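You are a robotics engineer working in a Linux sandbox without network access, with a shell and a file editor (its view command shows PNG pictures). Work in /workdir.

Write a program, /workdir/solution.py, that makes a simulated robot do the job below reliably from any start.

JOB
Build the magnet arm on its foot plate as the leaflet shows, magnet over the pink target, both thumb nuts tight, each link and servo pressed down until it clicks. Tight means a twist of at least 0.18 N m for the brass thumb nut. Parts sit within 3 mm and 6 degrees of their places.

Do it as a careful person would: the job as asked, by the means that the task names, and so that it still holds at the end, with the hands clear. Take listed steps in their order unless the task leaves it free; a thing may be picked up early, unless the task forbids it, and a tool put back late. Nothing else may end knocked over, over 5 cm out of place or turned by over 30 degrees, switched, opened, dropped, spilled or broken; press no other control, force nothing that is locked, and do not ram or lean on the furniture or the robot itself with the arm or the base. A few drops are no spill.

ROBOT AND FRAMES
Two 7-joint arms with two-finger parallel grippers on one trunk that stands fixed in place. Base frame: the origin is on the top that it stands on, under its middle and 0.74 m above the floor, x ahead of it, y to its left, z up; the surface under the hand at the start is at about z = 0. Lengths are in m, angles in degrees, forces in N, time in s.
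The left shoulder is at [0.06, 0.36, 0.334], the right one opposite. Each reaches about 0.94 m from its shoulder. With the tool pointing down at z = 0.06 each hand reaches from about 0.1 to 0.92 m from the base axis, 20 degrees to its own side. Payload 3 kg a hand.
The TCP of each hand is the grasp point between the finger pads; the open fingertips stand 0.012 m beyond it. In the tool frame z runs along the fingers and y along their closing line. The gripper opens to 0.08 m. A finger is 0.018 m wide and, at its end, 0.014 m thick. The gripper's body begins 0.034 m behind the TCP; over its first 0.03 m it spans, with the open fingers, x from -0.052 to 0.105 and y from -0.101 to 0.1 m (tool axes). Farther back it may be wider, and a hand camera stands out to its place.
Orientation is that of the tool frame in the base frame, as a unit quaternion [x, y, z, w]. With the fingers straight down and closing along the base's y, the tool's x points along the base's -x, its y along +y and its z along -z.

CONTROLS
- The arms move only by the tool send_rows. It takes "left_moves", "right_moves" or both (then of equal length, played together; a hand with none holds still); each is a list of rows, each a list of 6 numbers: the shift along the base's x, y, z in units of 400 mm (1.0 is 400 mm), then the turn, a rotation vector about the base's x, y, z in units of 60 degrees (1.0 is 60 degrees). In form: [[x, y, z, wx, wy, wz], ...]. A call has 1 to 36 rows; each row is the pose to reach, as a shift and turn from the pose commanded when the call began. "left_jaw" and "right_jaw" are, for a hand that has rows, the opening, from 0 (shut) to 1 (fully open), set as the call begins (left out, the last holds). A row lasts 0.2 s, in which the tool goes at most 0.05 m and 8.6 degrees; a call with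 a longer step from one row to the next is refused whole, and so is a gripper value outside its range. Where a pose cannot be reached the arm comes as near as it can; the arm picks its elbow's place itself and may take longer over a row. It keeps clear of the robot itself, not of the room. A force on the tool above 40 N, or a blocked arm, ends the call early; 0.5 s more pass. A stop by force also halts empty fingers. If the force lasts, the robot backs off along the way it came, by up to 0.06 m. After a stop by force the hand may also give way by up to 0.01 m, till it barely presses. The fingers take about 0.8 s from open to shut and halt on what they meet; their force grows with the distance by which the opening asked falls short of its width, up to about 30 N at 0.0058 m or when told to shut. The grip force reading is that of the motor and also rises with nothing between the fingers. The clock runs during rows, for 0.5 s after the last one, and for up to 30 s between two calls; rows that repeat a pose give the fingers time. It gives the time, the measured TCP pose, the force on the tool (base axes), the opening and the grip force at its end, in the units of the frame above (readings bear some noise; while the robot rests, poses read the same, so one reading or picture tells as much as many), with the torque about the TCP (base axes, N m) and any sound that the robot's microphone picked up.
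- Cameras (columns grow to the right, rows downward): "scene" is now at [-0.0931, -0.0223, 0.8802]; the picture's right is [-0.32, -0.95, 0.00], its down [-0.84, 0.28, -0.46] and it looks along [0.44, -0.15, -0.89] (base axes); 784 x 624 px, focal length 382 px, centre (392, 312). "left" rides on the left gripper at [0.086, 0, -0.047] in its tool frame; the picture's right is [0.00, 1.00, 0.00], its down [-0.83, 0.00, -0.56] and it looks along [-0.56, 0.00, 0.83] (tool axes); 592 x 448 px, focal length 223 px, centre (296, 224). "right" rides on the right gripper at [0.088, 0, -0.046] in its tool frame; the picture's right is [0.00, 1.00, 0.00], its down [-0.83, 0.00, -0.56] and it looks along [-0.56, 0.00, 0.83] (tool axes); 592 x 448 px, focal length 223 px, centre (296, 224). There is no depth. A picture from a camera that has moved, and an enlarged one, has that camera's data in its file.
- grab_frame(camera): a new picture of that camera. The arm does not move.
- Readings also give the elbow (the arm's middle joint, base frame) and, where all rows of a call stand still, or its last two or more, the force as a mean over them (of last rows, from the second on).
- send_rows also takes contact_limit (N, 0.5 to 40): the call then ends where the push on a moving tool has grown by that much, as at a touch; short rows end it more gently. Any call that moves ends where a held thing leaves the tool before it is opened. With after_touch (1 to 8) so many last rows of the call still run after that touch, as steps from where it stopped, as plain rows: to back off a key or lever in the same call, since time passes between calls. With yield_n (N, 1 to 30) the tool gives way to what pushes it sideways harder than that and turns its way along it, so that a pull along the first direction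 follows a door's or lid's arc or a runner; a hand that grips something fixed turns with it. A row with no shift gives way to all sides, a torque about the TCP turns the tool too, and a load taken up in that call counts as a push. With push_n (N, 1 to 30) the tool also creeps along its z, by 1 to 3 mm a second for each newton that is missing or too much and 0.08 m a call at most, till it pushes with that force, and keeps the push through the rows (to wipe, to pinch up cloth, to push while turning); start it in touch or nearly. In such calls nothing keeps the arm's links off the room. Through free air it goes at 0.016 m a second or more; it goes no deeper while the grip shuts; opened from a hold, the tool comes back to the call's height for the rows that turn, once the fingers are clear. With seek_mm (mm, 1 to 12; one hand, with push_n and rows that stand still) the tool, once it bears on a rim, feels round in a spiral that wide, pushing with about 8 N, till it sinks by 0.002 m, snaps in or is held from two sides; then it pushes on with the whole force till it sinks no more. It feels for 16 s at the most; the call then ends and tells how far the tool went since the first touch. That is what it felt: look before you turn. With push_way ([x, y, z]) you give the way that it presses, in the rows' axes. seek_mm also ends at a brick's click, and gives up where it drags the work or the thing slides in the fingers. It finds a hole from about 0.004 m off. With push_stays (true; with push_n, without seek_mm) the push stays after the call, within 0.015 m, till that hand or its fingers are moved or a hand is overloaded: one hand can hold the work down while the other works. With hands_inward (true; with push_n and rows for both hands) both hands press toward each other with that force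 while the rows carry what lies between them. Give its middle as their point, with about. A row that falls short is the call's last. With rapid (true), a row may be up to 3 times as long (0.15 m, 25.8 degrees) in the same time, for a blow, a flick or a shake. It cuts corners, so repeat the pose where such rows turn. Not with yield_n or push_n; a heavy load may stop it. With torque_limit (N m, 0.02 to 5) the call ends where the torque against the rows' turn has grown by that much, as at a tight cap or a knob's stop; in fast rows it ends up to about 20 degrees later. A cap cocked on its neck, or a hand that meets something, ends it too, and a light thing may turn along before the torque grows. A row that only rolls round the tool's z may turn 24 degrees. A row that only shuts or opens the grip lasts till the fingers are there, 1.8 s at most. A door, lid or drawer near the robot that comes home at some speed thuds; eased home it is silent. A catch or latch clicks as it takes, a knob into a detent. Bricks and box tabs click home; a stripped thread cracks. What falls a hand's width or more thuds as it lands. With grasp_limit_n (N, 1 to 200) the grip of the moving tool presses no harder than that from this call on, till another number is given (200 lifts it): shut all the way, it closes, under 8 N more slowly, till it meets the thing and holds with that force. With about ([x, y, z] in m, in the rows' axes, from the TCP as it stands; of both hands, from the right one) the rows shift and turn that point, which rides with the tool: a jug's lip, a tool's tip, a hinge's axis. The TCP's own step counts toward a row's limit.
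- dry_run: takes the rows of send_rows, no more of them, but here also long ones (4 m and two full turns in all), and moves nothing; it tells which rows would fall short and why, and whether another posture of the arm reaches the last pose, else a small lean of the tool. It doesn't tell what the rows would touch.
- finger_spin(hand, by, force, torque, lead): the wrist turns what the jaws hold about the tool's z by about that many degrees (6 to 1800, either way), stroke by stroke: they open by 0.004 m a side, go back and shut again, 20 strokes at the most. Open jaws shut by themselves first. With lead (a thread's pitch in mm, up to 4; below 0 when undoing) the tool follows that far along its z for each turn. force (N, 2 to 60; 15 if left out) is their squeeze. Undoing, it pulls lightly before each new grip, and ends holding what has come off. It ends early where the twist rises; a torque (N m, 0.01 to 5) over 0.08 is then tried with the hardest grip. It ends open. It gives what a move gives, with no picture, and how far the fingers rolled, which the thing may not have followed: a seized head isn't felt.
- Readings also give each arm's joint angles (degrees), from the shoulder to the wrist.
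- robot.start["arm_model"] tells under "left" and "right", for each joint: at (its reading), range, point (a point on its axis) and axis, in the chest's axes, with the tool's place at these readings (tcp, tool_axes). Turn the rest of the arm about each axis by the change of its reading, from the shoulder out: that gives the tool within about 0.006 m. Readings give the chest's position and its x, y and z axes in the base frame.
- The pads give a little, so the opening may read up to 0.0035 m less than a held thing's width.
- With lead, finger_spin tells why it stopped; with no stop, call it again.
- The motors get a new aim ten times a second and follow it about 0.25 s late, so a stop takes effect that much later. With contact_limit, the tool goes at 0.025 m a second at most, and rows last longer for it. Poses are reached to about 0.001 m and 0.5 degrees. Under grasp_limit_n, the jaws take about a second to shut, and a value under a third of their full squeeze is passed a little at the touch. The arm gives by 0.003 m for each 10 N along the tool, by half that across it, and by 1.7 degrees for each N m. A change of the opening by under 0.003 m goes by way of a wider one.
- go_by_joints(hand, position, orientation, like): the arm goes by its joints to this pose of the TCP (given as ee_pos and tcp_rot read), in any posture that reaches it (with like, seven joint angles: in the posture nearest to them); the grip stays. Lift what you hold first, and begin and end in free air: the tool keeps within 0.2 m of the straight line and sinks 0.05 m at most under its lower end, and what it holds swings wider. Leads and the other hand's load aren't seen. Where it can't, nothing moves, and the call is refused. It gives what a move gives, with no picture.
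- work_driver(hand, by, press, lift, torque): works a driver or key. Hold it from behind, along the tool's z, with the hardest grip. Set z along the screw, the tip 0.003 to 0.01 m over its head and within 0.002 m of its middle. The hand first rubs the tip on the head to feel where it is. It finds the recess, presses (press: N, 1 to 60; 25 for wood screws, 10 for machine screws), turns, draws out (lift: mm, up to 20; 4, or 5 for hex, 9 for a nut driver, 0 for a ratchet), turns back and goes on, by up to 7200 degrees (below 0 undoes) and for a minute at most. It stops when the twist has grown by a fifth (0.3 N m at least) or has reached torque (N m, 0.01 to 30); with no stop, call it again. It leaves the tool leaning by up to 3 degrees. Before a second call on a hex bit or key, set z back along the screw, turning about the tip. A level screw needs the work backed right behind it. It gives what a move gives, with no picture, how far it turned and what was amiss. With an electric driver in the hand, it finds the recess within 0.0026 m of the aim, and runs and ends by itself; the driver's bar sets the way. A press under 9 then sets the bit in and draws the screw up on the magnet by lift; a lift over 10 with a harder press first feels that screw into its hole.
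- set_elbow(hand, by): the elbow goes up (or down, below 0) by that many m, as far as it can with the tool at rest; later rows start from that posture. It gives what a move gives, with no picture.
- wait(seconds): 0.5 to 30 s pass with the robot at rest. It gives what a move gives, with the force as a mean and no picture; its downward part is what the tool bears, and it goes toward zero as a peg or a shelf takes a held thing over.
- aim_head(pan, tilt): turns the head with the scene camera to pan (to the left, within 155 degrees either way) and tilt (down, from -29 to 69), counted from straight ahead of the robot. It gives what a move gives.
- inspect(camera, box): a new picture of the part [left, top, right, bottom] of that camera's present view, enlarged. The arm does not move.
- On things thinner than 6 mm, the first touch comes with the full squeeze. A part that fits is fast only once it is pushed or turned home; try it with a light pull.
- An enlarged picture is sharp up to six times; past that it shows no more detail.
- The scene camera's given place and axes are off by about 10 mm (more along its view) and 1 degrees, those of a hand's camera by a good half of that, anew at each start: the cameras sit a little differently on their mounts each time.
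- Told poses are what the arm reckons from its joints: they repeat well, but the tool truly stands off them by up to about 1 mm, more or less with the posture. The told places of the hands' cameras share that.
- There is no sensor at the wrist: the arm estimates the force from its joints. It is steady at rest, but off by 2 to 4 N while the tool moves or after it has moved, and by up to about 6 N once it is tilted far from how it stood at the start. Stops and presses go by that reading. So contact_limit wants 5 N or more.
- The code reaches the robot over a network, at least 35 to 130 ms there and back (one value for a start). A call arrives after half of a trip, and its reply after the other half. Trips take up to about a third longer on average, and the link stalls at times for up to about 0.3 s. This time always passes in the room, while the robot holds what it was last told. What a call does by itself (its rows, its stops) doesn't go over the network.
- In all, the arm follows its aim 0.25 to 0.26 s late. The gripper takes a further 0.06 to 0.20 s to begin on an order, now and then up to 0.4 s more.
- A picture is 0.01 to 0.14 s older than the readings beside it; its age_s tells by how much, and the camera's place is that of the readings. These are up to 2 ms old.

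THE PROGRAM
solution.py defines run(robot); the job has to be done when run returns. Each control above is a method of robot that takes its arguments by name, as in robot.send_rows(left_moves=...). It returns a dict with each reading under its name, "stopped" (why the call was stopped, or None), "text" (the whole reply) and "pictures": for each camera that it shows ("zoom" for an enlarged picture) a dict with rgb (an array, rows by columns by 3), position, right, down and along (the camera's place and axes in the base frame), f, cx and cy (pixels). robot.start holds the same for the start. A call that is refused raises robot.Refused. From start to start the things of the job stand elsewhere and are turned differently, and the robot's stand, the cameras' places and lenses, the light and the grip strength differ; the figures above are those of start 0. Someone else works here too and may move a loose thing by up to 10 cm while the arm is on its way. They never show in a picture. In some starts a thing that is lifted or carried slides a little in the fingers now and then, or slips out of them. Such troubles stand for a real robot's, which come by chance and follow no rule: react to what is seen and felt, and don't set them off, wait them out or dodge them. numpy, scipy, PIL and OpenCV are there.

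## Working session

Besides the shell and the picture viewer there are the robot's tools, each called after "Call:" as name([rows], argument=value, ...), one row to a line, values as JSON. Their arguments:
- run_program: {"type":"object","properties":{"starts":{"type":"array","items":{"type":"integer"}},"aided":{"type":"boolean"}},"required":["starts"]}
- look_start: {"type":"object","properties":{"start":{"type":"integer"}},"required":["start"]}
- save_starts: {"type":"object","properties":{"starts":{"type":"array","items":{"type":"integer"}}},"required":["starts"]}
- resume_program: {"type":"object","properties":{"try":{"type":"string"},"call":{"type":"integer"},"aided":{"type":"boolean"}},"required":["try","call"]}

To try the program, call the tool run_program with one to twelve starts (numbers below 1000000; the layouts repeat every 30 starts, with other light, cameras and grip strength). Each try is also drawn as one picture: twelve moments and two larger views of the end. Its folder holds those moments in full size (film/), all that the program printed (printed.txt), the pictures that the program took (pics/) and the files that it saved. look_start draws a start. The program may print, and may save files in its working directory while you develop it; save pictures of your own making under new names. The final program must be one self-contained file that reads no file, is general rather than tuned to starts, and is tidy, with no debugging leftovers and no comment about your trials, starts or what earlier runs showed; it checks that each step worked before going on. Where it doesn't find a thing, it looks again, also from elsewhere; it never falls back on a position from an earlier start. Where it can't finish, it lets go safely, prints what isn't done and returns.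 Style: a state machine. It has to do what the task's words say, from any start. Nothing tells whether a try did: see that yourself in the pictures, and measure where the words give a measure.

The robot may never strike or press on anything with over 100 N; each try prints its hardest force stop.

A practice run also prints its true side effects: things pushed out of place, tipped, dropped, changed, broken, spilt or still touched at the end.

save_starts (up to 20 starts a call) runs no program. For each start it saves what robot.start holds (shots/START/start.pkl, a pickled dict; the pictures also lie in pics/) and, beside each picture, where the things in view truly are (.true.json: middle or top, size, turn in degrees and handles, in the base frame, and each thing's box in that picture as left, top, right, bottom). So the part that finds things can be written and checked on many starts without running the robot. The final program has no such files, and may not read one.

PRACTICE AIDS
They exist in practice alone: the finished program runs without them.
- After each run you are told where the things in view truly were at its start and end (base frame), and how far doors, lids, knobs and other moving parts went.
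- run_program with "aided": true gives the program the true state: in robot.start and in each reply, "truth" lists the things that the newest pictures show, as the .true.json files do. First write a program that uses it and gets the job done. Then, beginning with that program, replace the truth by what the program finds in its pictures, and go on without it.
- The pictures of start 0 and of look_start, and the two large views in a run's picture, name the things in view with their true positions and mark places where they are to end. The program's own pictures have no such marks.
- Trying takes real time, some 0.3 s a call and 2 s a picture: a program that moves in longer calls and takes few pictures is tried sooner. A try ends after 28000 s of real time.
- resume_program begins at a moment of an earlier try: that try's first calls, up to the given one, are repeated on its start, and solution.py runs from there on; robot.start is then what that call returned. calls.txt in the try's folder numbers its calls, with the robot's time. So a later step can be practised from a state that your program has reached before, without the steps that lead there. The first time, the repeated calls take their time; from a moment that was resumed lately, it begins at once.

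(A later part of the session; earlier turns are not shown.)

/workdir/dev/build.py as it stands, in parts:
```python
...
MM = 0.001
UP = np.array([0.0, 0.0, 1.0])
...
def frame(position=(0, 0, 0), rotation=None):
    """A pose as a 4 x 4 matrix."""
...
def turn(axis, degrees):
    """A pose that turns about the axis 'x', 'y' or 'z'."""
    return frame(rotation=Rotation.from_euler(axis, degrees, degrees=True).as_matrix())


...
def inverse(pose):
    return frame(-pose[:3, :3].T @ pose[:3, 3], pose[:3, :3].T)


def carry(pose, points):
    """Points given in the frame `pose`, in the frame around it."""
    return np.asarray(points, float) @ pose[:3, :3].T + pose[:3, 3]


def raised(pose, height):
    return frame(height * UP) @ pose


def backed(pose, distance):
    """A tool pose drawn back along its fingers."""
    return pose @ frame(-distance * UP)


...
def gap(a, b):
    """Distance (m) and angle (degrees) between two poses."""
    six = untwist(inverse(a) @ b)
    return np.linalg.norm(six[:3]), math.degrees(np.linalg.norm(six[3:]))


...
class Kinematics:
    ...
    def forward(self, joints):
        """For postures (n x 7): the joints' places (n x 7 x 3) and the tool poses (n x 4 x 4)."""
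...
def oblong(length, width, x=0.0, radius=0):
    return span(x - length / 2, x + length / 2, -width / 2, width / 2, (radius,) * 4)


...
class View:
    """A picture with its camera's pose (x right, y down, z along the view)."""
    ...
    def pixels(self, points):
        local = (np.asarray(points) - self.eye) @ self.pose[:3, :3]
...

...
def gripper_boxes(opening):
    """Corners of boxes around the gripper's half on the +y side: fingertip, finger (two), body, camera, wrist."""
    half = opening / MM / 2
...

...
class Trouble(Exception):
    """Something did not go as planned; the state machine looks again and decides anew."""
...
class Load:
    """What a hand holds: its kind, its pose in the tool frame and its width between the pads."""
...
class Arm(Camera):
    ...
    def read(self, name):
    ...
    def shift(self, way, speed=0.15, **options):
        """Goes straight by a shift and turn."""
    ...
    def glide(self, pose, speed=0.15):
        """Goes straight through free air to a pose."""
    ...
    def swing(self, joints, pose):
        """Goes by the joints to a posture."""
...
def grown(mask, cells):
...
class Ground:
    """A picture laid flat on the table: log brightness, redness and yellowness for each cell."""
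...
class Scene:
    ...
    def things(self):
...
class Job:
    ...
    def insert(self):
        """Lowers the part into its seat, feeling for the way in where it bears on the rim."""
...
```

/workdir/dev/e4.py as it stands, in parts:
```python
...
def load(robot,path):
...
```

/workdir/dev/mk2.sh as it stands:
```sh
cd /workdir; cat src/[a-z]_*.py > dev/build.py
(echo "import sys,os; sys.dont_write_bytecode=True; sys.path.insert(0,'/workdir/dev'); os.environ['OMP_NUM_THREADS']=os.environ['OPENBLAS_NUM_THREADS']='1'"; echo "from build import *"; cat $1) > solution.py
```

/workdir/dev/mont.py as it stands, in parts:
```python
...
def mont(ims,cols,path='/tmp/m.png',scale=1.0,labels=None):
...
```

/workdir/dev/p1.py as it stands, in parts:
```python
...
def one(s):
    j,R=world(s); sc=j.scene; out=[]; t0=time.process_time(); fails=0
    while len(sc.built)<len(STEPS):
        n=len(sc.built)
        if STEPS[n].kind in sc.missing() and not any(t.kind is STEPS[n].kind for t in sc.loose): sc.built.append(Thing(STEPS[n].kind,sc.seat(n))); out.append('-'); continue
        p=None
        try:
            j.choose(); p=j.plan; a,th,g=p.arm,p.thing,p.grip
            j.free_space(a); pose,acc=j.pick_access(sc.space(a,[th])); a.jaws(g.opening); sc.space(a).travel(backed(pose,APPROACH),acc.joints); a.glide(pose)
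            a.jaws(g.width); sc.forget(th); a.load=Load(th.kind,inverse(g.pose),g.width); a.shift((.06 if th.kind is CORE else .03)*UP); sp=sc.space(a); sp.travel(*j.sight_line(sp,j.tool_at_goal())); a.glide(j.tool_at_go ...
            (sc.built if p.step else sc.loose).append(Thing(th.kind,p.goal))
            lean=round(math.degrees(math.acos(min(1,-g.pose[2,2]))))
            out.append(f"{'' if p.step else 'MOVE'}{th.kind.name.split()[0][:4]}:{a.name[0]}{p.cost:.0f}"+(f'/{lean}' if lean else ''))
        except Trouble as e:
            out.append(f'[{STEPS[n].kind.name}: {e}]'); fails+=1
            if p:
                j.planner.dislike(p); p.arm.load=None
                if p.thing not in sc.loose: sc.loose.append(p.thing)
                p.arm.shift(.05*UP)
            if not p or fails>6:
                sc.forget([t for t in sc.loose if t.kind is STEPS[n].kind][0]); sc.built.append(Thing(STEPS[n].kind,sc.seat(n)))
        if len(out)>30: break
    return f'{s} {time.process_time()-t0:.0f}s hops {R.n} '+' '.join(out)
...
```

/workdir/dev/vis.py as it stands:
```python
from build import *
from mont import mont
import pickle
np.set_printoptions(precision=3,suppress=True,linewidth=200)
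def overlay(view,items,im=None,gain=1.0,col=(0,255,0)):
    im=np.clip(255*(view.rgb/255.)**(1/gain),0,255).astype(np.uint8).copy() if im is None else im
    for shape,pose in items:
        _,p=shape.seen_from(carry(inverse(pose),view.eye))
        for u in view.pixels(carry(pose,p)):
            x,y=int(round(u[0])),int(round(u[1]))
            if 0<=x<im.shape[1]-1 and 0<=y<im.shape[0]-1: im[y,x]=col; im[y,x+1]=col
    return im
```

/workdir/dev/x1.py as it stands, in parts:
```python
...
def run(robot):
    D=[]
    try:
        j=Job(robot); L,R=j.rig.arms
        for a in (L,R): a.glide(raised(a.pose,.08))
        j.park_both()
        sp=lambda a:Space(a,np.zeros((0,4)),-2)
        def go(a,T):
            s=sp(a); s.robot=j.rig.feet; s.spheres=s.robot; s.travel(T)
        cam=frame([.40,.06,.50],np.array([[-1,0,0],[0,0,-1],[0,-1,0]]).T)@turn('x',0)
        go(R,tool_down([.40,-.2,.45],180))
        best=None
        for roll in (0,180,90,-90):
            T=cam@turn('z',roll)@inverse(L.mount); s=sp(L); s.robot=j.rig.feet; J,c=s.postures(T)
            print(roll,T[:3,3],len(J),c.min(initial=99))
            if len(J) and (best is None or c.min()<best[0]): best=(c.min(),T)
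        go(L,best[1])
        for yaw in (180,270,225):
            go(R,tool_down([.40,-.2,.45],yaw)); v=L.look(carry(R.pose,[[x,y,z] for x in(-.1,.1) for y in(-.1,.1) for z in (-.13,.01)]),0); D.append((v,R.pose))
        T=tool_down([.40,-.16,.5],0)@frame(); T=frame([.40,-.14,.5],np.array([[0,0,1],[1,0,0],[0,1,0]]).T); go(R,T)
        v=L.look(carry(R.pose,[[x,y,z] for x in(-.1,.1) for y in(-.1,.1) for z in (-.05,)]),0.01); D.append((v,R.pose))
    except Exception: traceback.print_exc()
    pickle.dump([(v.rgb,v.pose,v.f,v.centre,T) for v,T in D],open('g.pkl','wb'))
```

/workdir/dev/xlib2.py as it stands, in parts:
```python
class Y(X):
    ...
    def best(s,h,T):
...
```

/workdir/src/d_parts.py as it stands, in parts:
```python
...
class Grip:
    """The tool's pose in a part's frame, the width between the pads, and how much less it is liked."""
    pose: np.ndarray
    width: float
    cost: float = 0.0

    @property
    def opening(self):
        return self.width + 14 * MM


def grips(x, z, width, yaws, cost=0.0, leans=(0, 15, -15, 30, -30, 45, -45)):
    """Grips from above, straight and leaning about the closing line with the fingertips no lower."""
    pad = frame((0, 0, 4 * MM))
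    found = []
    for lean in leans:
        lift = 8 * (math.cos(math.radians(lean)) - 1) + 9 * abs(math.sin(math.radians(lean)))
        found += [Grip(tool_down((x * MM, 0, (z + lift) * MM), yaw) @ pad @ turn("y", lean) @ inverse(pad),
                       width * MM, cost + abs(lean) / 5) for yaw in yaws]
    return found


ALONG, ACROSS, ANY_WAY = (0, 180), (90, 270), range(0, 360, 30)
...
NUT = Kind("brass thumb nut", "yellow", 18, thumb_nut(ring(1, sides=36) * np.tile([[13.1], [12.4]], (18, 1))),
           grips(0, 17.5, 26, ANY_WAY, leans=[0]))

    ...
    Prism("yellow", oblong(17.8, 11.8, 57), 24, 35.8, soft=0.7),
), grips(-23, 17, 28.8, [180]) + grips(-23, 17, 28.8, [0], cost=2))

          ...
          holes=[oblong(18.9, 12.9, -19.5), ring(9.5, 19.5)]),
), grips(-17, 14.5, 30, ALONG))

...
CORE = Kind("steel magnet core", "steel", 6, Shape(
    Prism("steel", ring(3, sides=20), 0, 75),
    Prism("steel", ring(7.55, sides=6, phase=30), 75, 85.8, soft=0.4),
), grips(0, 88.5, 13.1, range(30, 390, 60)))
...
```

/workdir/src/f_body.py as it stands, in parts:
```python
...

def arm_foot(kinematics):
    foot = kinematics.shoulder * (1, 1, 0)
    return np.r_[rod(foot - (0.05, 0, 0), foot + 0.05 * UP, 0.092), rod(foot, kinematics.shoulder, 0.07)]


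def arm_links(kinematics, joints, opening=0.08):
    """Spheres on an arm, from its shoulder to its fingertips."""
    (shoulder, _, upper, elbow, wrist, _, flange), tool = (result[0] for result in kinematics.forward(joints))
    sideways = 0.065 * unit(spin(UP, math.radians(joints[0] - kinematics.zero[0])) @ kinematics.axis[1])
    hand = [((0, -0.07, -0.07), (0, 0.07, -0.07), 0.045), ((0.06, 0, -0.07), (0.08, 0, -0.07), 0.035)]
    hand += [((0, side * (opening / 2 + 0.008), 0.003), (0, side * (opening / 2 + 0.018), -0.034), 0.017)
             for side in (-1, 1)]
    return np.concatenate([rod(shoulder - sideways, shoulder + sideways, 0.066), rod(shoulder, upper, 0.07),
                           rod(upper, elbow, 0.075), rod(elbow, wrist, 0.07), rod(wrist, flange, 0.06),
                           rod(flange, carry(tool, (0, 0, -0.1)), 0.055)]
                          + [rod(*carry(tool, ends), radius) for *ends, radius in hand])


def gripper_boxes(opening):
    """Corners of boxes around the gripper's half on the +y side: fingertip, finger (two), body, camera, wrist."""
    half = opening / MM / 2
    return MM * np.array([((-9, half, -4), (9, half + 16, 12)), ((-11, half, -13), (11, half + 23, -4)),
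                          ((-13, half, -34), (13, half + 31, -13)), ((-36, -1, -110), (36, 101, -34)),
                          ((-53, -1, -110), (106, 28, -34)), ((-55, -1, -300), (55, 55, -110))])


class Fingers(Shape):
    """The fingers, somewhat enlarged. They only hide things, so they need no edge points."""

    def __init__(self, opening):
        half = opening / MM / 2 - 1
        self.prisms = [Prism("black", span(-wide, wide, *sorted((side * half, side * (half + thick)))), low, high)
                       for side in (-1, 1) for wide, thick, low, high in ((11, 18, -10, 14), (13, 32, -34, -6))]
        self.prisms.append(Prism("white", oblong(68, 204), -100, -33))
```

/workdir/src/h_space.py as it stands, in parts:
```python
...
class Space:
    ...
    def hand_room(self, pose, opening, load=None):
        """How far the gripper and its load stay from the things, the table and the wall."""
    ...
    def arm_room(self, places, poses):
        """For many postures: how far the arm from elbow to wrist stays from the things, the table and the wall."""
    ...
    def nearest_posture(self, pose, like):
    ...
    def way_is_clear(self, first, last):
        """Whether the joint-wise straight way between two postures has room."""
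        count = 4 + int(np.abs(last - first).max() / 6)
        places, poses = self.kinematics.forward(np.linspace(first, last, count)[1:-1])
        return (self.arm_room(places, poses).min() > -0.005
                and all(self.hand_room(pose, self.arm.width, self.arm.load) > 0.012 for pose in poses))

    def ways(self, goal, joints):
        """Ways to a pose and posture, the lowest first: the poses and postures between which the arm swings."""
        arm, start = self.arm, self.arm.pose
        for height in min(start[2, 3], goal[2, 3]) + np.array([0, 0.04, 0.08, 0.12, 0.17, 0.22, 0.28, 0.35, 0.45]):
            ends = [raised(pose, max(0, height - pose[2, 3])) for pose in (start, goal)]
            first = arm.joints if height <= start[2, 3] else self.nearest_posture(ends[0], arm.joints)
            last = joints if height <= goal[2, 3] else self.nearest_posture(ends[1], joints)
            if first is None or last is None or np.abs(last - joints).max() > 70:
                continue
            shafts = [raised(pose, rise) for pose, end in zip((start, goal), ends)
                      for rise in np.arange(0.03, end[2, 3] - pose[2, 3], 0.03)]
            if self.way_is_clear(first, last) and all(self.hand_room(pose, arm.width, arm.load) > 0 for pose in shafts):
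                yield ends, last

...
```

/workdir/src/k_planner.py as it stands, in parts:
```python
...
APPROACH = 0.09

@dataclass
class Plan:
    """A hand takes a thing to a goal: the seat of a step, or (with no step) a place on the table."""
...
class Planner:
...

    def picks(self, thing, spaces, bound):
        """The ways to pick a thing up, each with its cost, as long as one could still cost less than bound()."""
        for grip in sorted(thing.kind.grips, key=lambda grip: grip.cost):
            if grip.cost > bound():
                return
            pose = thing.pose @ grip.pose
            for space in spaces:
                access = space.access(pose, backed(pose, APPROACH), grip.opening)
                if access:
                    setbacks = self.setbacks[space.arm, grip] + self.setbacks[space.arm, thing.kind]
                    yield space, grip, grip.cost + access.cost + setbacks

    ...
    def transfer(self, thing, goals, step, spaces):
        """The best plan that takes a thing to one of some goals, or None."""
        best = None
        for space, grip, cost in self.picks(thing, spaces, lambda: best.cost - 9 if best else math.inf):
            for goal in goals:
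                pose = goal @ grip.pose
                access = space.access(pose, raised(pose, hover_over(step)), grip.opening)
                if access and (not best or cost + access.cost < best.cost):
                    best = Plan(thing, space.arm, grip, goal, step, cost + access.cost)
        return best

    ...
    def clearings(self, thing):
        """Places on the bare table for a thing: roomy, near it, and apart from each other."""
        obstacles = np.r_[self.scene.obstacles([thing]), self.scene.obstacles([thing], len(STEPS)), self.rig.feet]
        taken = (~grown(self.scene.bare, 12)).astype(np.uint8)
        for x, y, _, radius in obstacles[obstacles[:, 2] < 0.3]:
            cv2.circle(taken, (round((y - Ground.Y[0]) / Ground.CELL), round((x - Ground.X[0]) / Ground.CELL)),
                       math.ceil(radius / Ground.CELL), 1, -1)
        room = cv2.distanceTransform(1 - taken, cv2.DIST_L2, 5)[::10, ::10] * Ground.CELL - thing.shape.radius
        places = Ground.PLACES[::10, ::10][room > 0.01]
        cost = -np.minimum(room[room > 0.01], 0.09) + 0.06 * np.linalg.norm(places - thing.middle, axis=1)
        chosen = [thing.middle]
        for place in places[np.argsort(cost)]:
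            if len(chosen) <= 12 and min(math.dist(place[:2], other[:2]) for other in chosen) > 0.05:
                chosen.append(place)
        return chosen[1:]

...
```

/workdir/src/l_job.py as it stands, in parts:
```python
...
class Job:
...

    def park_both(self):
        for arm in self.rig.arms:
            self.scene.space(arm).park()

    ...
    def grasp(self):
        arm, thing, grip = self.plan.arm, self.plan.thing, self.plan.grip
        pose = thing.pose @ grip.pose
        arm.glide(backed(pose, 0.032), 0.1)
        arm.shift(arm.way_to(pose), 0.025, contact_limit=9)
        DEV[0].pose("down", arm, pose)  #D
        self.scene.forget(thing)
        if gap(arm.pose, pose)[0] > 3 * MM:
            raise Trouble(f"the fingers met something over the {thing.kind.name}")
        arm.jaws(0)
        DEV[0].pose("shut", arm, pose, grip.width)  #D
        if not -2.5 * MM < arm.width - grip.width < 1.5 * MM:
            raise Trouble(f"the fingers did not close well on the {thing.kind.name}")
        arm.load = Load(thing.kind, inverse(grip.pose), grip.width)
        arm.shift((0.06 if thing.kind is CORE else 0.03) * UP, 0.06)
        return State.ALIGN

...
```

```bash
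cd /workdir; ls runs/016_start3/film; python - <<'E'
import cv2,glob,sys
sys.path.insert(0,'dev'); from mont import mont
F=sorted(glob.glob('runs/016_start3/film/*')); mont([cv2.imread(f)[:,:,::-1] for f in F[-3:]],3,scale=.5)
E
sed -i 's/np.zeros((0,4)),-2)/np.zeros((0,4)),-.53)/; s/for yaw in (180,270,225)/for yaw in (180,90,135)/' dev/x1.py; sh dev/mk2.sh dev/x1.py
```

```text
00_0s.png
01_0s.png
02_6s.png
03_6s.png
04_6s.png
05_13s.png
06_13s.png
07_18s.png
08_18s.png
09_18s.png
10_18s.png
11_18s.png
```

View /tmp/m.png

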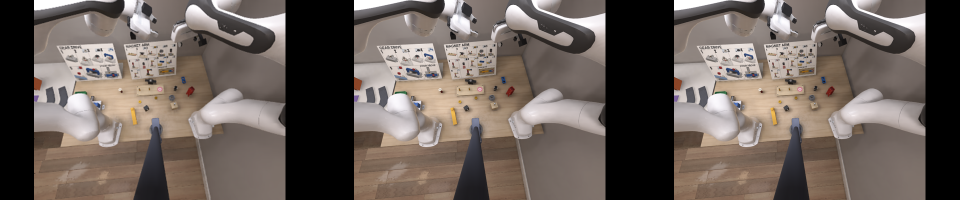

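Call:
run_program(starts=[3], aided=true)

```text
start 3: the program ran to its end; ended at 22 s after 18 calls; force stops 0; side effects: none; picture: runs/017_start3/film.png
truly, at the start (base frame, m): base servo middle [0.433, 0.021, 0.024], turned -102.0 degrees; red magnet coil middle [0.355, 0.286, 0.027], turned -167.0 degrees; steel magnet core middle [0.181, -0.16, 0.047], turned 102.0 degrees; brass thumb nut middle [0.245, 0.124, 0.008], turned -5.0 degrees; brass thumb nut middle [0.272, -0.016, 0.008], turned 23.0 degrees; grey turntable middle [0.265, -0.156, 0.011], turned -70.0 degrees; shoulder servo middle [0.178, 0.069, 0.026], turned 122.0 degrees; red link middle [0.29, -0.311, 0.055], turned -151.0 degrees; elbow servo middle [0.347, -0.196, 0.021], turned -21.0 degrees; yellow link middle [0.123, 0.174, 0.018], turned 11.0 degrees; blue magnet bracket middle [0.438, -0.288, 0.006], turned -177.0 degrees; magnet arm leaflet middle [0.587, -0.008, 0.133], turned -86.0 degrees
truly, at the end (base frame, m): base servo middle [0.433, 0.021, 0.024], turned -102.0 degrees; red magnet coil middle [0.355, 0.286, 0.027], turned -167.0 degrees; steel magnet core middle [0.181, -0.16, 0.047], turned 102.0 degrees; brass thumb nut middle [0.245, 0.124, 0.008], turned -5.0 degrees; brass thumb nut middle [0.272, -0.016, 0.008], turned 23.0 degrees; grey turntable middle [0.265, -0.156, 0.011], turned -70.0 degrees; shoulder servo middle [0.178, 0.069, 0.026], turned 122.0 degrees; red link middle [0.29, -0.311, 0.055], turned -151.0 degrees; elbow servo middle [0.347, -0.196, 0.021], turned -21.0 degrees; yellow link middle [0.123, 0.174, 0.018], turned 11.0 degrees; blue magnet bracket middle [0.438, -0.288, 0.006], turned -177.0 degrees
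0 [ 0.39848612 -0.02744544  0.45561911] 53 5.710158379544526
180 [ 0.40151388 -0.02744544  0.54438089] 78 2.5401600540180125
90 [ 0.44438089 -0.02744544  0.49848612] 80 4.435924136398267
-90 [ 0.35561911 -0.02744544  0.50151388] 80 7.528251915048141
```

```bash
cd /workdir/dev; cat > p4.py <<'E'
from vis import *
ims=[]
for rgb,pose,f,c,T in pickle.load(open('../runs/017_start3/g.pkl','rb')):
    v=View.__new__(View); v.pose,v.f,v.centre=pose,f,c; im=rgb.copy()
    B=gripper_boxes(.08)
    for lo,hi in np.r_[B,B*(1,-1,1)]:
        C=np.array([[(lo,hi)[i][0],(lo,hi)[j][1],(lo,hi)[k][2]] for i,j,k in np.ndindex(2,2,2)]); U=v.pixels(carry(T,C))
        for a in range(8):
            for b in (1,2,4):
                if a&b==0: cv2.line(im,tuple(int(x) for x in U[a]),tuple(int(x) for x in U[a|b]),(0,255,0),1)
    ims.append(np.hstack([rgb,im])); print(carry(inverse(T),v.eye))
mont(ims,1,scale=.85)
E
python p4.py
```

```text
[ 0.     0.258 -0.051]
[ 0.258 -0.001 -0.051]
[ 0.181  0.184 -0.05 ]
[-0.001  0.001  0.197]
```

View /tmp/m.png

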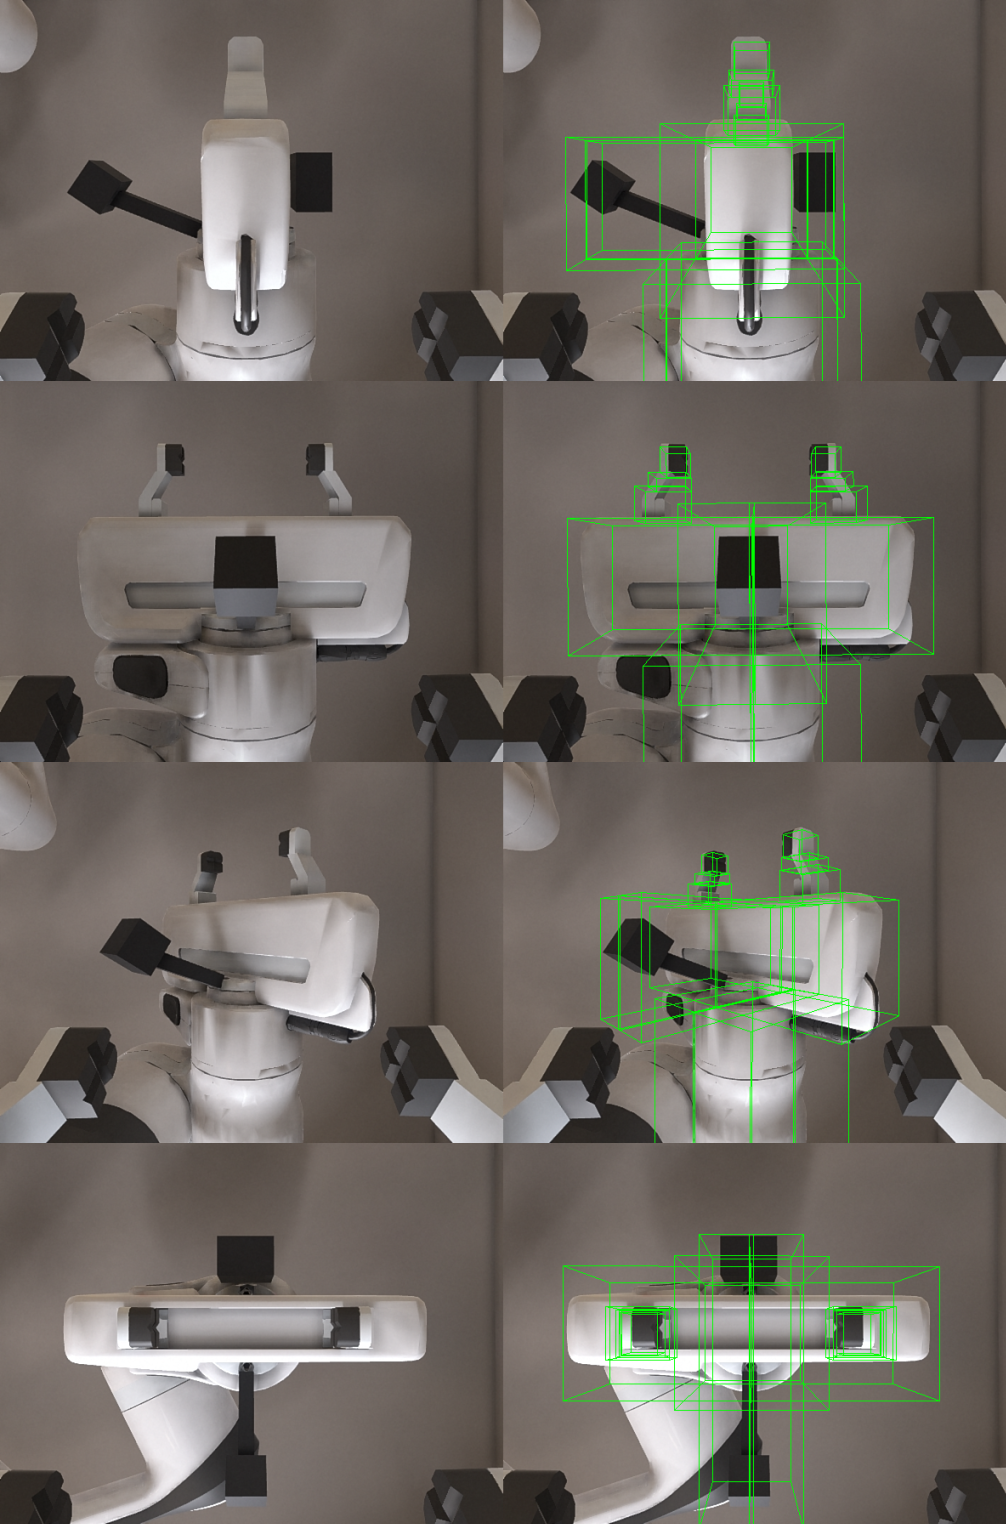

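```bash
cd /workdir; python - <<'E'
p='src/f_body.py'; s=open(p).read()
a=s.index('def arm_foot'); b=s.index('def arm_links')
s=s[:a]+'''def arm_foot(kinematics):
    column = [(0, 0, 0, 76), (0, 0, 35, 73), (0, 0, 70, 67)] + [(0, 0, z, 61) for z in range(100, 340, 25)]
    heel = [(x, y, 15, 62) for x in (-30, -70, -100) for y in (-35, 35)]
    return np.array(column + heel) * MM + np.r_[kinematics.shoulder[:2], 0, 0]


'''+s[b:]
a=s.index('def gripper_boxes'); b=s.index('class Fingers')
s=s[:a]+'''def gripper_boxes(opening):
    """Corners of boxes around the gripper's half on the +y side: the finger from its tip up, then the rest."""
    half = opening / MM / 2
    return MM * np.array([((-9, half, -4), (9, half + 15, 12)), ((-11, half, -13), (11, half + 23, -4)),
                          ((-13, half, -34), (13, half + 31, -13)), ((-21, -1, -100), (21, 102, -34)),
                          ((-53, -1, -80), (0, 17, -44)), ((0, -1, -95), (107, 15, -47)),
                          ((-26, -1, -155), (26, 102, -100)), ((-47, -1, -260), (47, 47, -90))])


'''+s[b:]
s=s.replace('oblong(68, 204), -100, -33','oblong(40, 204), -100, -33')
open(p,'w').write(s)

p='src/d_parts.py'; s=open(p).read()
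s=s.replace('''    """The tool's pose in a part's frame, the width between the pads, and how much less it is liked."""
    pose: np.ndarray
    width: float
    cost: float = 0.0
''','''    """The tool's pose in a part's frame, the width between the pads, how much less it is liked,
    and whether the part can be seated with it or only moved about on the table."""
    pose: np.ndarray
    width: float
    cost: float
    seats: bool
''')
s=s.replace("return self.width + 14 * MM","return min(self.width + 14 * MM, 0.08)")
s=s.replace("def grips(x, z, width, yaws, cost=0.0, leans=","def grips(x, z, width, yaws, cost=0.0, seats=True, leans=")
s=s.replace("width * MM, cost + abs(lean) / 5) for","width * MM, cost + abs(lean) / 5, seats) for")
s=s.replace("grips(0, 17.5, 26, ANY_WAY, leans=[0]))","grips(0, 17.5, 26, ANY_WAY, leans=[0]) + grips(0, 17.5, 26, ANY_WAY, seats=False, leans=[-40, -20, 20, 40]))")
s=s.replace("grips(-23, 17, 28.8, [180]) + grips(-23, 17, 28.8, [0], cost=2))","""grips(-23, 17, 28.8, [180]) + grips(-23, 17, 28.8, [0], cost=2) + grips(-59, 17, 28.8, ALONG, cost=6)
    + grips(10, 17, 28.8, ALONG, seats=False) + grips(40, 24, 28.8, ALONG, cost=3, seats=False)
    + grips(57, 37.5, 17.8, ACROSS, cost=6, seats=False))""")
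s=s.replace("), grips(-17, 14.5, 30, ALONG))","), grips(-17, 14.5, 30, ALONG) + grips(0, 14.5, 69, ACROSS, cost=5) + grips(15, 14.5, 30, ALONG, cost=3, seats=False))")
open(p,'w').write(s)

p='src/k_planner.py'; s=open(p).read()
s=s.replace("def picks(self, thing, spaces, bound):","def picks(self, thing, spaces, bound, to_seat=False):")
s=s.replace('''                return
            pose = thing.pose @ grip.pose
            for space in spaces:
                access = space.access(pose, backed(pose, APPROACH), grip.opening)
                if access:''','''                return
            pose = thing.pose @ grip.pose
            for space in spaces if grip.seats or not to_seat else ():
                access = space.access(pose, backed(pose, APPROACH), grip.opening)
                if access and space.can_lift(pose, grip, thing.kind):''')
s=s.replace("lambda: best.cost - 9 if best else math.inf):","lambda: best.cost - 9 if best else math.inf, bool(step)):")
s=s.replace("        cost = -np.minimum(room[room > 0.01], 0.09)","        cost = -np.minimum(room[room > 0.01], 0.09)")
s=s.replace("taken = (~grown(self.scene.bare, 12)).astype(np.uint8)","taken = (~grown(self.scene.bare, 12) | (Ground.X[:, None] < 0.06)).astype(np.uint8)")
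open(p,'w').write(s)

p='src/h_space.py'; s=open(p).read()
a=s.index('    def ways(self'); b=s.index('    def park')
s=s[:a]+'''    def climb(self, pose, height, opening, load):
        """The corners of a clear way from a pose up to a height, if need be with a step aside first; or None."""
        rises = np.arange(0.03, height - pose[2, 3] + 0.029, 0.03)
        asides = [np.zeros(3)] + [far * turn("z", yaw)[:3, 0] + 0.02 * UP
                                  for far in (0.04, 0.09) for yaw in (180, 135, 225, 90, 270, 45, 315, 0)]
        for aside in asides if len(rises) else ():
            foot = frame(aside) @ pose
            poses = [raised(foot, rise) for rise in rises]
            if aside.any():
                poses += [frame(share * aside) @ pose for share in (0.3, 0.65, 1)]
            if all(self.hand_room(at, opening, load) > MM for at in poses):
                return [foot] * int(aside.any()) + [raised(foot, max(0, height - foot[2, 3]))]
        return None if len(rises) else []

    def can_lift(self, pose, grip, kind):
        load = Load(kind, inverse(grip.pose), grip.width)
        return self.climb(raised(pose, lift_of(kind)), pose[2, 3] + 0.26, grip.width, load) is not None

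    def way(self, goal, joints):
        """The lowest clear way to a pose and posture: the corners up, the posture to swing to, the corners down."""
        arm, start = self.arm, self.arm.pose
        for height in min(start[2, 3], goal[2, 3]) + np.array([0, 0.04, 0.08, 0.12, 0.17, 0.22, 0.28, 0.35, 0.45]):
            up, down = (self.climb(pose, height, arm.width, arm.load) for pose in (start, goal))
            if up is None or down is None:
                continue
            first = self.nearest_posture(up[-1], arm.joints) if up else arm.joints
            last = self.nearest_posture(down[-1], joints) if down else joints
            if first is not None and last is not None and np.abs(last - joints).max() < 70 and self.way_is_clear(first, last):
                return up, last, down[::-1] + [goal]
        raise Trouble(f"there is no clear way for the {arm.name} arm")

    def travel(self, goal, joints=None):
        """Takes the hand to a pose and posture: up, across by the joints, and down, all clear of the things."""
        arm = self.arm
        if joints is None:
            joints = self.nearest_posture(goal, arm.joints)
        if joints is None:
            raise Trouble(f"the {arm.name} hand cannot reach its goal")
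        if gap(arm.pose, goal)[0] < 0.02 and np.abs(arm.joints - joints).max() < 15:
            return arm.glide(goal, 0.1)
        up, last, down = self.way(goal, joints)
        for pose in up:
            arm.glide(pose)
        hops = np.linspace(arm.joints, last, 1 + math.ceil(max(np.abs(last - arm.joints)[:6].max(), 1) / 45))[1:]
        for hop, pose in zip(hops[:-1], self.kinematics.forward(hops)[1]):
            arm.swing(hop, pose)
        arm.swing(last, down[0])
        for pose in down[1:]:
            arm.glide(pose)

'''+s[b:]
s=s.replace('''@dataclass
class Access:''','''def lift_of(kind):
    """How far a thing is first lifted straight up. The core has to leave its block."""
    return 0.06 if kind is CORE else 0.025


@dataclass
class Access:''')
s=s.replace('''        return (self.arm_room(places, poses).min() > -0.005
                and all(self.hand_room(pose, self.arm.width, self.arm.load) > 0.012 for pose in poses))''','''        from_ends = np.minimum(*(np.linalg.norm(poses[:, :3, 3] - poses[k, :3, 3], axis=1) for k in (0, -1)))
        return (self.arm_room(places, poses).min() > -0.005
                and all(self.hand_room(pose, self.arm.width, self.arm.load) > min(0.012, 0.004 + 0.15 * far)
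                        for pose, far in zip(poses, from_ends)))''')
s=s.replace("count = 4 + int(np.abs(last - first).max() / 6)","count = 5 + int((np.abs(last - first) * (1, 1, 0.7, 0.8, 0.4, 0.5, 0.3)).max() / 2)")
open(p,'w').write(s)
p='src/l_job.py'; s=open(p).read()
s=s.replace("arm.shift((0.06 if thing.kind is CORE else 0.03) * UP, 0.06)","arm.shift(lift_of(thing.kind) * UP, 0.06)")
open(p,'w').write(s)
E
sed -i 's/(.06 if th.kind is CORE else .03)/lift_of(th.kind)/; s/^        else: print(.other.*//' dev/p1.py; sh dev/mk.sh; cd dev; export OMP_NUM_THREADS=1 OPENBLAS_NUM_THREADS=1; time python p1.py
```

```text
0 16s hops 53 base:l2 bras:r2 MOVEred:r3 bras:l4 grey:l11/15 shou:l3 red:r3 elbo:r16/15 yell:l10 blue:r8/15 red:r3 stee:r8
1 17s hops 61 MOVEelbo:l10/15 base:r2 bras:l8 MOVEbras:l12/20 bras:r2 grey:l12 shou:r3 red:l3 elbo:l9/15 yell:l3 blue:l12/15 red:r4 stee:l9
2 24s hops 59 base:l5 bras:r4 MOVEred:l3 bras:r2 grey:r6 shou:r3 red:l2 elbo:l10/15 MOVEyell:r8 yell:l3 blue:l10 red:r3 stee:l10
3 11s hops 56 base:r11 bras:l3 bras:r2 grey:l7/15 shou:r3 red:l3 elbo:l2 yell:r10 blue:r2 red:r6 stee:l9
4 8s hops 43 base:l2 bras:r3 bras:r7 grey:r3 shou:r4 red:l2 - yell:l8 blue:l2 red:r4 stee:l8
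5 13s hops 63 MOVEelbo:r2 base:r2 bras:l2 bras:r3 MOVEgrey:r13/15 grey:l2 shou:l2 red:l3 elbo:r2 yell:l8 blue:r8 red:r5 stee:l11/15
6 16s hops 53 base:l2 bras:l6 bras:l6 grey:l3 shou:r2 [red link: no hand can bring the red link to its seat] elbo:l10/15 MOVEyell:r13 yell:l8 [blue magnet bracket: there is no clear way for the left arm] blue:l16/15 red:r4 stee:l8
7 9s hops 56 base:l11 bras:r3 bras:l5 grey:r3 shou:r11/15 red:l2 elbo:r5 yell:l7 blue:l2 red:r13/15 stee:l7
8 12s hops 42 base:r18/30 bras:r2 bras:r3 grey:r10 shou:r5 red:l2 elbo:l3 yell:l17/30 blue:r8 red:r10/15 stee:l11/15
9 19s hops 57 base:l7 bras:l6 MOVEbras:r10/20 bras:r7 grey:l12 shou:l3 red:r2 elbo:l12 yell:l6 blue:r2 red:l4 stee:r17/30
10 15s hops 59 base:r39/30 bras:l2 MOVEred:r3 bras:l2 grey:r2 shou:r3 red:r3 elbo:l6 yell:l9 blue:l7/15 red:r4 stee:l10
11 17s hops 58 MOVEelbo:r15/15 base:r4 bras:l2 bras:l4 grey:l3 shou:r12 red:r3 elbo:r5 yell:r22 blue:r12/15 red:l4 stee:r11/15
12 13s hops 53 base:l3 bras:l2 bras:l4 grey:r8 shou:r3 red:l8/15 elbo:l3 MOVEyell:l13/15 yell:l7 blue:l7 red:r12/15 stee:l10
13 16s hops 54 base:r4 bras:r6 bras:r9 grey:l12 shou:r3 red:l2 elbo:l2 [yellow link: there is no clear way for the right arm] [yellow link: there is no clear way for the left arm] yell:l28/30 blue:r2 red:l9/15 stee:l8
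14 14s hops 39 base:r2 bras:r2 MOVEbras:r7/20 bras:r2 grey:r2 shou:r3 red:l8/15 elbo:l3 yell:l8 blue:l3 red:l13/15 stee:l8
15 11s hops 44 base:r3 bras:l2 bras:l3 grey:r7 shou:r8 red:l3 elbo:l13 yell:l6 blue:l4 red:l17/30 stee:l10
16 21s hops 55 base:r4 bras:l2 bras:r2 grey:l3 shou:l2 red:l2 elbo:l7 yell:r3 blue:l2 [red magnet coil: there is no clear way for the right arm] red:r15 stee:l10/15
17 10s hops 44 base:r6 bras:r2 bras:r2 MOVEgrey:r6 grey:r3 shou:r2 red:l3 elbo:l12/30 yell:r5 blue:r7 red:l3 stee:l10
18 10s hops 52 base:l25/30 bras:r2 bras:r2 grey:l2 shou:r6 red:l8/15 elbo:l2 yell:r18/15 blue:l2 red:r8 stee:l8
19 9s hops 40 base:r2 bras:r2 bras:r8 grey:r8/15 shou:r4 red:r4 elbo:l3 yell:l9 blue:r16 red:r3 stee:l9
real	2m24.013s
user	4m43.024s
sys	0m0.566s
```

```bash
cd /workdir; ls -la . src dev; wc -l src/*.py; cat dev/mk.sh dev/mk2.sh
```

```text
.:
total 40
drwxr-xr-x  9 agent agent 4096 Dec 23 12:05 .
drwxr-xr-x 22 root  root  4096 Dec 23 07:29 ..
drwxr-xr-x  2 agent agent 4096 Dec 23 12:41 dev
drwxr-xr-x  2 agent agent 4096 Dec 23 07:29 pics
drwxr-xr-x 24 agent agent 4096 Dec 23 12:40 runs
drwxr-xr-x 22 agent agent 4096 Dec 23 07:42 shots
-rw-r--r--  1 agent agent 1473 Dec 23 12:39 solution.py
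drwxr-xr-x  2 agent agent 4096 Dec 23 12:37 src
drwxr-xr-x  2 agent agent 4096 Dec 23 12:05 src_old
drwxr-xr-x  3 agent agent 4096 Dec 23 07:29 start0

dev:
total 34668
drwxr-xr-x 2 agent agent     4096 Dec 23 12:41 .
drwxr-xr-x 9 agent agent     4096 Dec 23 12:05 ..
-rw-r--r-- 1 agent agent      610 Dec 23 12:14 a.py
-rw-r--r-- 1 agent agent     4730 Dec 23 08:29 ba.py
-rw-r--r-- 1 agent agent    96831 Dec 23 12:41 build.py
-rw-r--r-- 1 agent agent     5776 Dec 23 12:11 cams.pkl
-rw-r--r-- 1 agent agent    26889 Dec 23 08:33 core.py
-rw-r--r-- 1 agent agent      563 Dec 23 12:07 data.py
-rw-r--r-- 1 agent agent     3158 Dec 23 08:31 dims.pkl
-rw-r--r-- 1 agent agent     1588 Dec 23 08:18 e1.py
-rw-r--r-- 1 agent agent     1722 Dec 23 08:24 e2.py
-rw-r--r-- 1 agent agent     1644 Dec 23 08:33 e3.py
-rw-r--r-- 1 agent agent     8462 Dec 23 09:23 e4.py
-rw-r--r-- 1 agent agent     2097 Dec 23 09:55 e4a.py
-rw-r--r-- 1 agent agent     2276 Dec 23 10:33 e5.py
-rw-r--r-- 1 agent agent     1184 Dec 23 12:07 f1.py
-rw-r--r-- 1 agent agent      719 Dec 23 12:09 f2.py
-rw-r--r-- 1 agent agent     2337 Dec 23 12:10 f3.py
-rw-r--r-- 1 agent agent     1356 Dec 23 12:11 f4.py
-rw-r--r-- 1 agent agent     2650 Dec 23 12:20 f5.py
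-rw-r--r-- 1 agent agent      961 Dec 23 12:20 g1.py
-rw-r--r-- 1 agent agent     6221 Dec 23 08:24 kin.py
-rw-r--r-- 1 agent agent      460 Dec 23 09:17 lay.py
-rw-r--r-- 1 agent agent 35168545 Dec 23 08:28 meas.pkl
-rw-r--r-- 1 agent agent       47 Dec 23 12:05 mk.sh
-rw-r--r-- 1 agent agent      255 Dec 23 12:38 mk2.sh
-rw-r--r-- 1 agent agent     4038 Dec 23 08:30 models.py
-rw-r--r-- 1 agent agent      839 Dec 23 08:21 mont.py
-rw-r--r-- 1 agent agent     4049 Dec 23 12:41 p1.py
-rw-r--r-- 1 agent agent     1298 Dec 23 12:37 p2.py
-rw-r--r-- 1 agent agent      691 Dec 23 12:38 p3.py
-rw-r--r-- 1 agent agent      610 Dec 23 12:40 p4.py
-rw-r--r-- 1 agent agent      850 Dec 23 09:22 show.py
-rw-r--r-- 1 agent agent     1264 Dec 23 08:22 t1.py
-rw-r--r-- 1 agent agent      886 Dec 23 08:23 t2.py
-rw-r--r-- 1 agent agent      991 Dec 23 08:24 t3.py
-rw-r--r-- 1 agent agent     1151 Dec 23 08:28 t4.py
-rw-r--r-- 1 agent agent      967 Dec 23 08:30 t5.py
-rw-r--r-- 1 agent agent      687 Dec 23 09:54 t6.py
-rw-r--r-- 1 agent agent     1111 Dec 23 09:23 t7.py
-rw-r--r-- 1 agent agent      882 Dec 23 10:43 t8.py
-rw-r--r-- 1 agent agent      953 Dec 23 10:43 t9.py
-rw-r--r-- 1 agent agent      236 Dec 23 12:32 ty.pkl
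-rw-r--r-- 1 agent agent      553 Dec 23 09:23 vis.py
-rw-r--r-- 1 agent agent     1304 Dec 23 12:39 x1.py
-rw-r--r-- 1 agent agent     3456 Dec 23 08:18 xlib.py
-rw-r--r-- 1 agent agent     1578 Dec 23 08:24 xlib2.py

src:
total 128
drwxr-xr-x 2 agent agent  4096 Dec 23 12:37 .
drwxr-xr-x 9 agent agent  4096 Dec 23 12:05 ..
-rw-r--r-- 1 agent agent  2776 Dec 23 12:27 a_geometry.py
-rw-r--r-- 1 agent agent  4236 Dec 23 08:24 b_kinematics.py
-rw-r--r-- 1 agent agent  9044 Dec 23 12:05 c_shapes.py
-rw-r--r-- 1 agent agent  8003 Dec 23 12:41 d_parts.py
-rw-r--r-- 1 agent agent  7654 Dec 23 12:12 e_fitting.py
-rw-r--r-- 1 agent agent  2790 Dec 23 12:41 f_body.py
-rw-r--r-- 1 agent agent  6570 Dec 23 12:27 g_rig.py
-rw-r--r-- 1 agent agent  9387 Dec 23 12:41 h_space.py
-rw-r--r-- 1 agent agent  9338 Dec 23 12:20 i_finding.py
-rw-r--r-- 1 agent agent  9445 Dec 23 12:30 j_scene.py
-rw-r--r-- 1 agent agent  7023 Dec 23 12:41 k_planner.py
-rw-r--r-- 1 agent agent 20565 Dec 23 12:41 l_job.py
  100 src/a_geometry.py
   85 src/b_kinematics.py
  181 src/c_shapes.py
  196 src/d_parts.py
  154 src/e_fitting.py
   53 src/f_body.py
  171 src/g_rig.py
  173 src/h_space.py
  163 src/i_finding.py
  179 src/j_scene.py
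  149 src/k_planner.py
  428 src/l_job.py
 2032 total
cd /workdir; cat src/[a-z]_*.py > dev/build.py
cd /workdir; cat src/[a-z]_*.py > dev/build.py
(echo "import sys,os; sys.dont_write_bytecode=True; sys.path.insert(0,'/workdir/dev'); os.environ['OMP_NUM_THREADS']=os.environ['OPENBLAS_NUM_THREADS']='1'"; echo "from build import *"; cat $1) > solution.py
```

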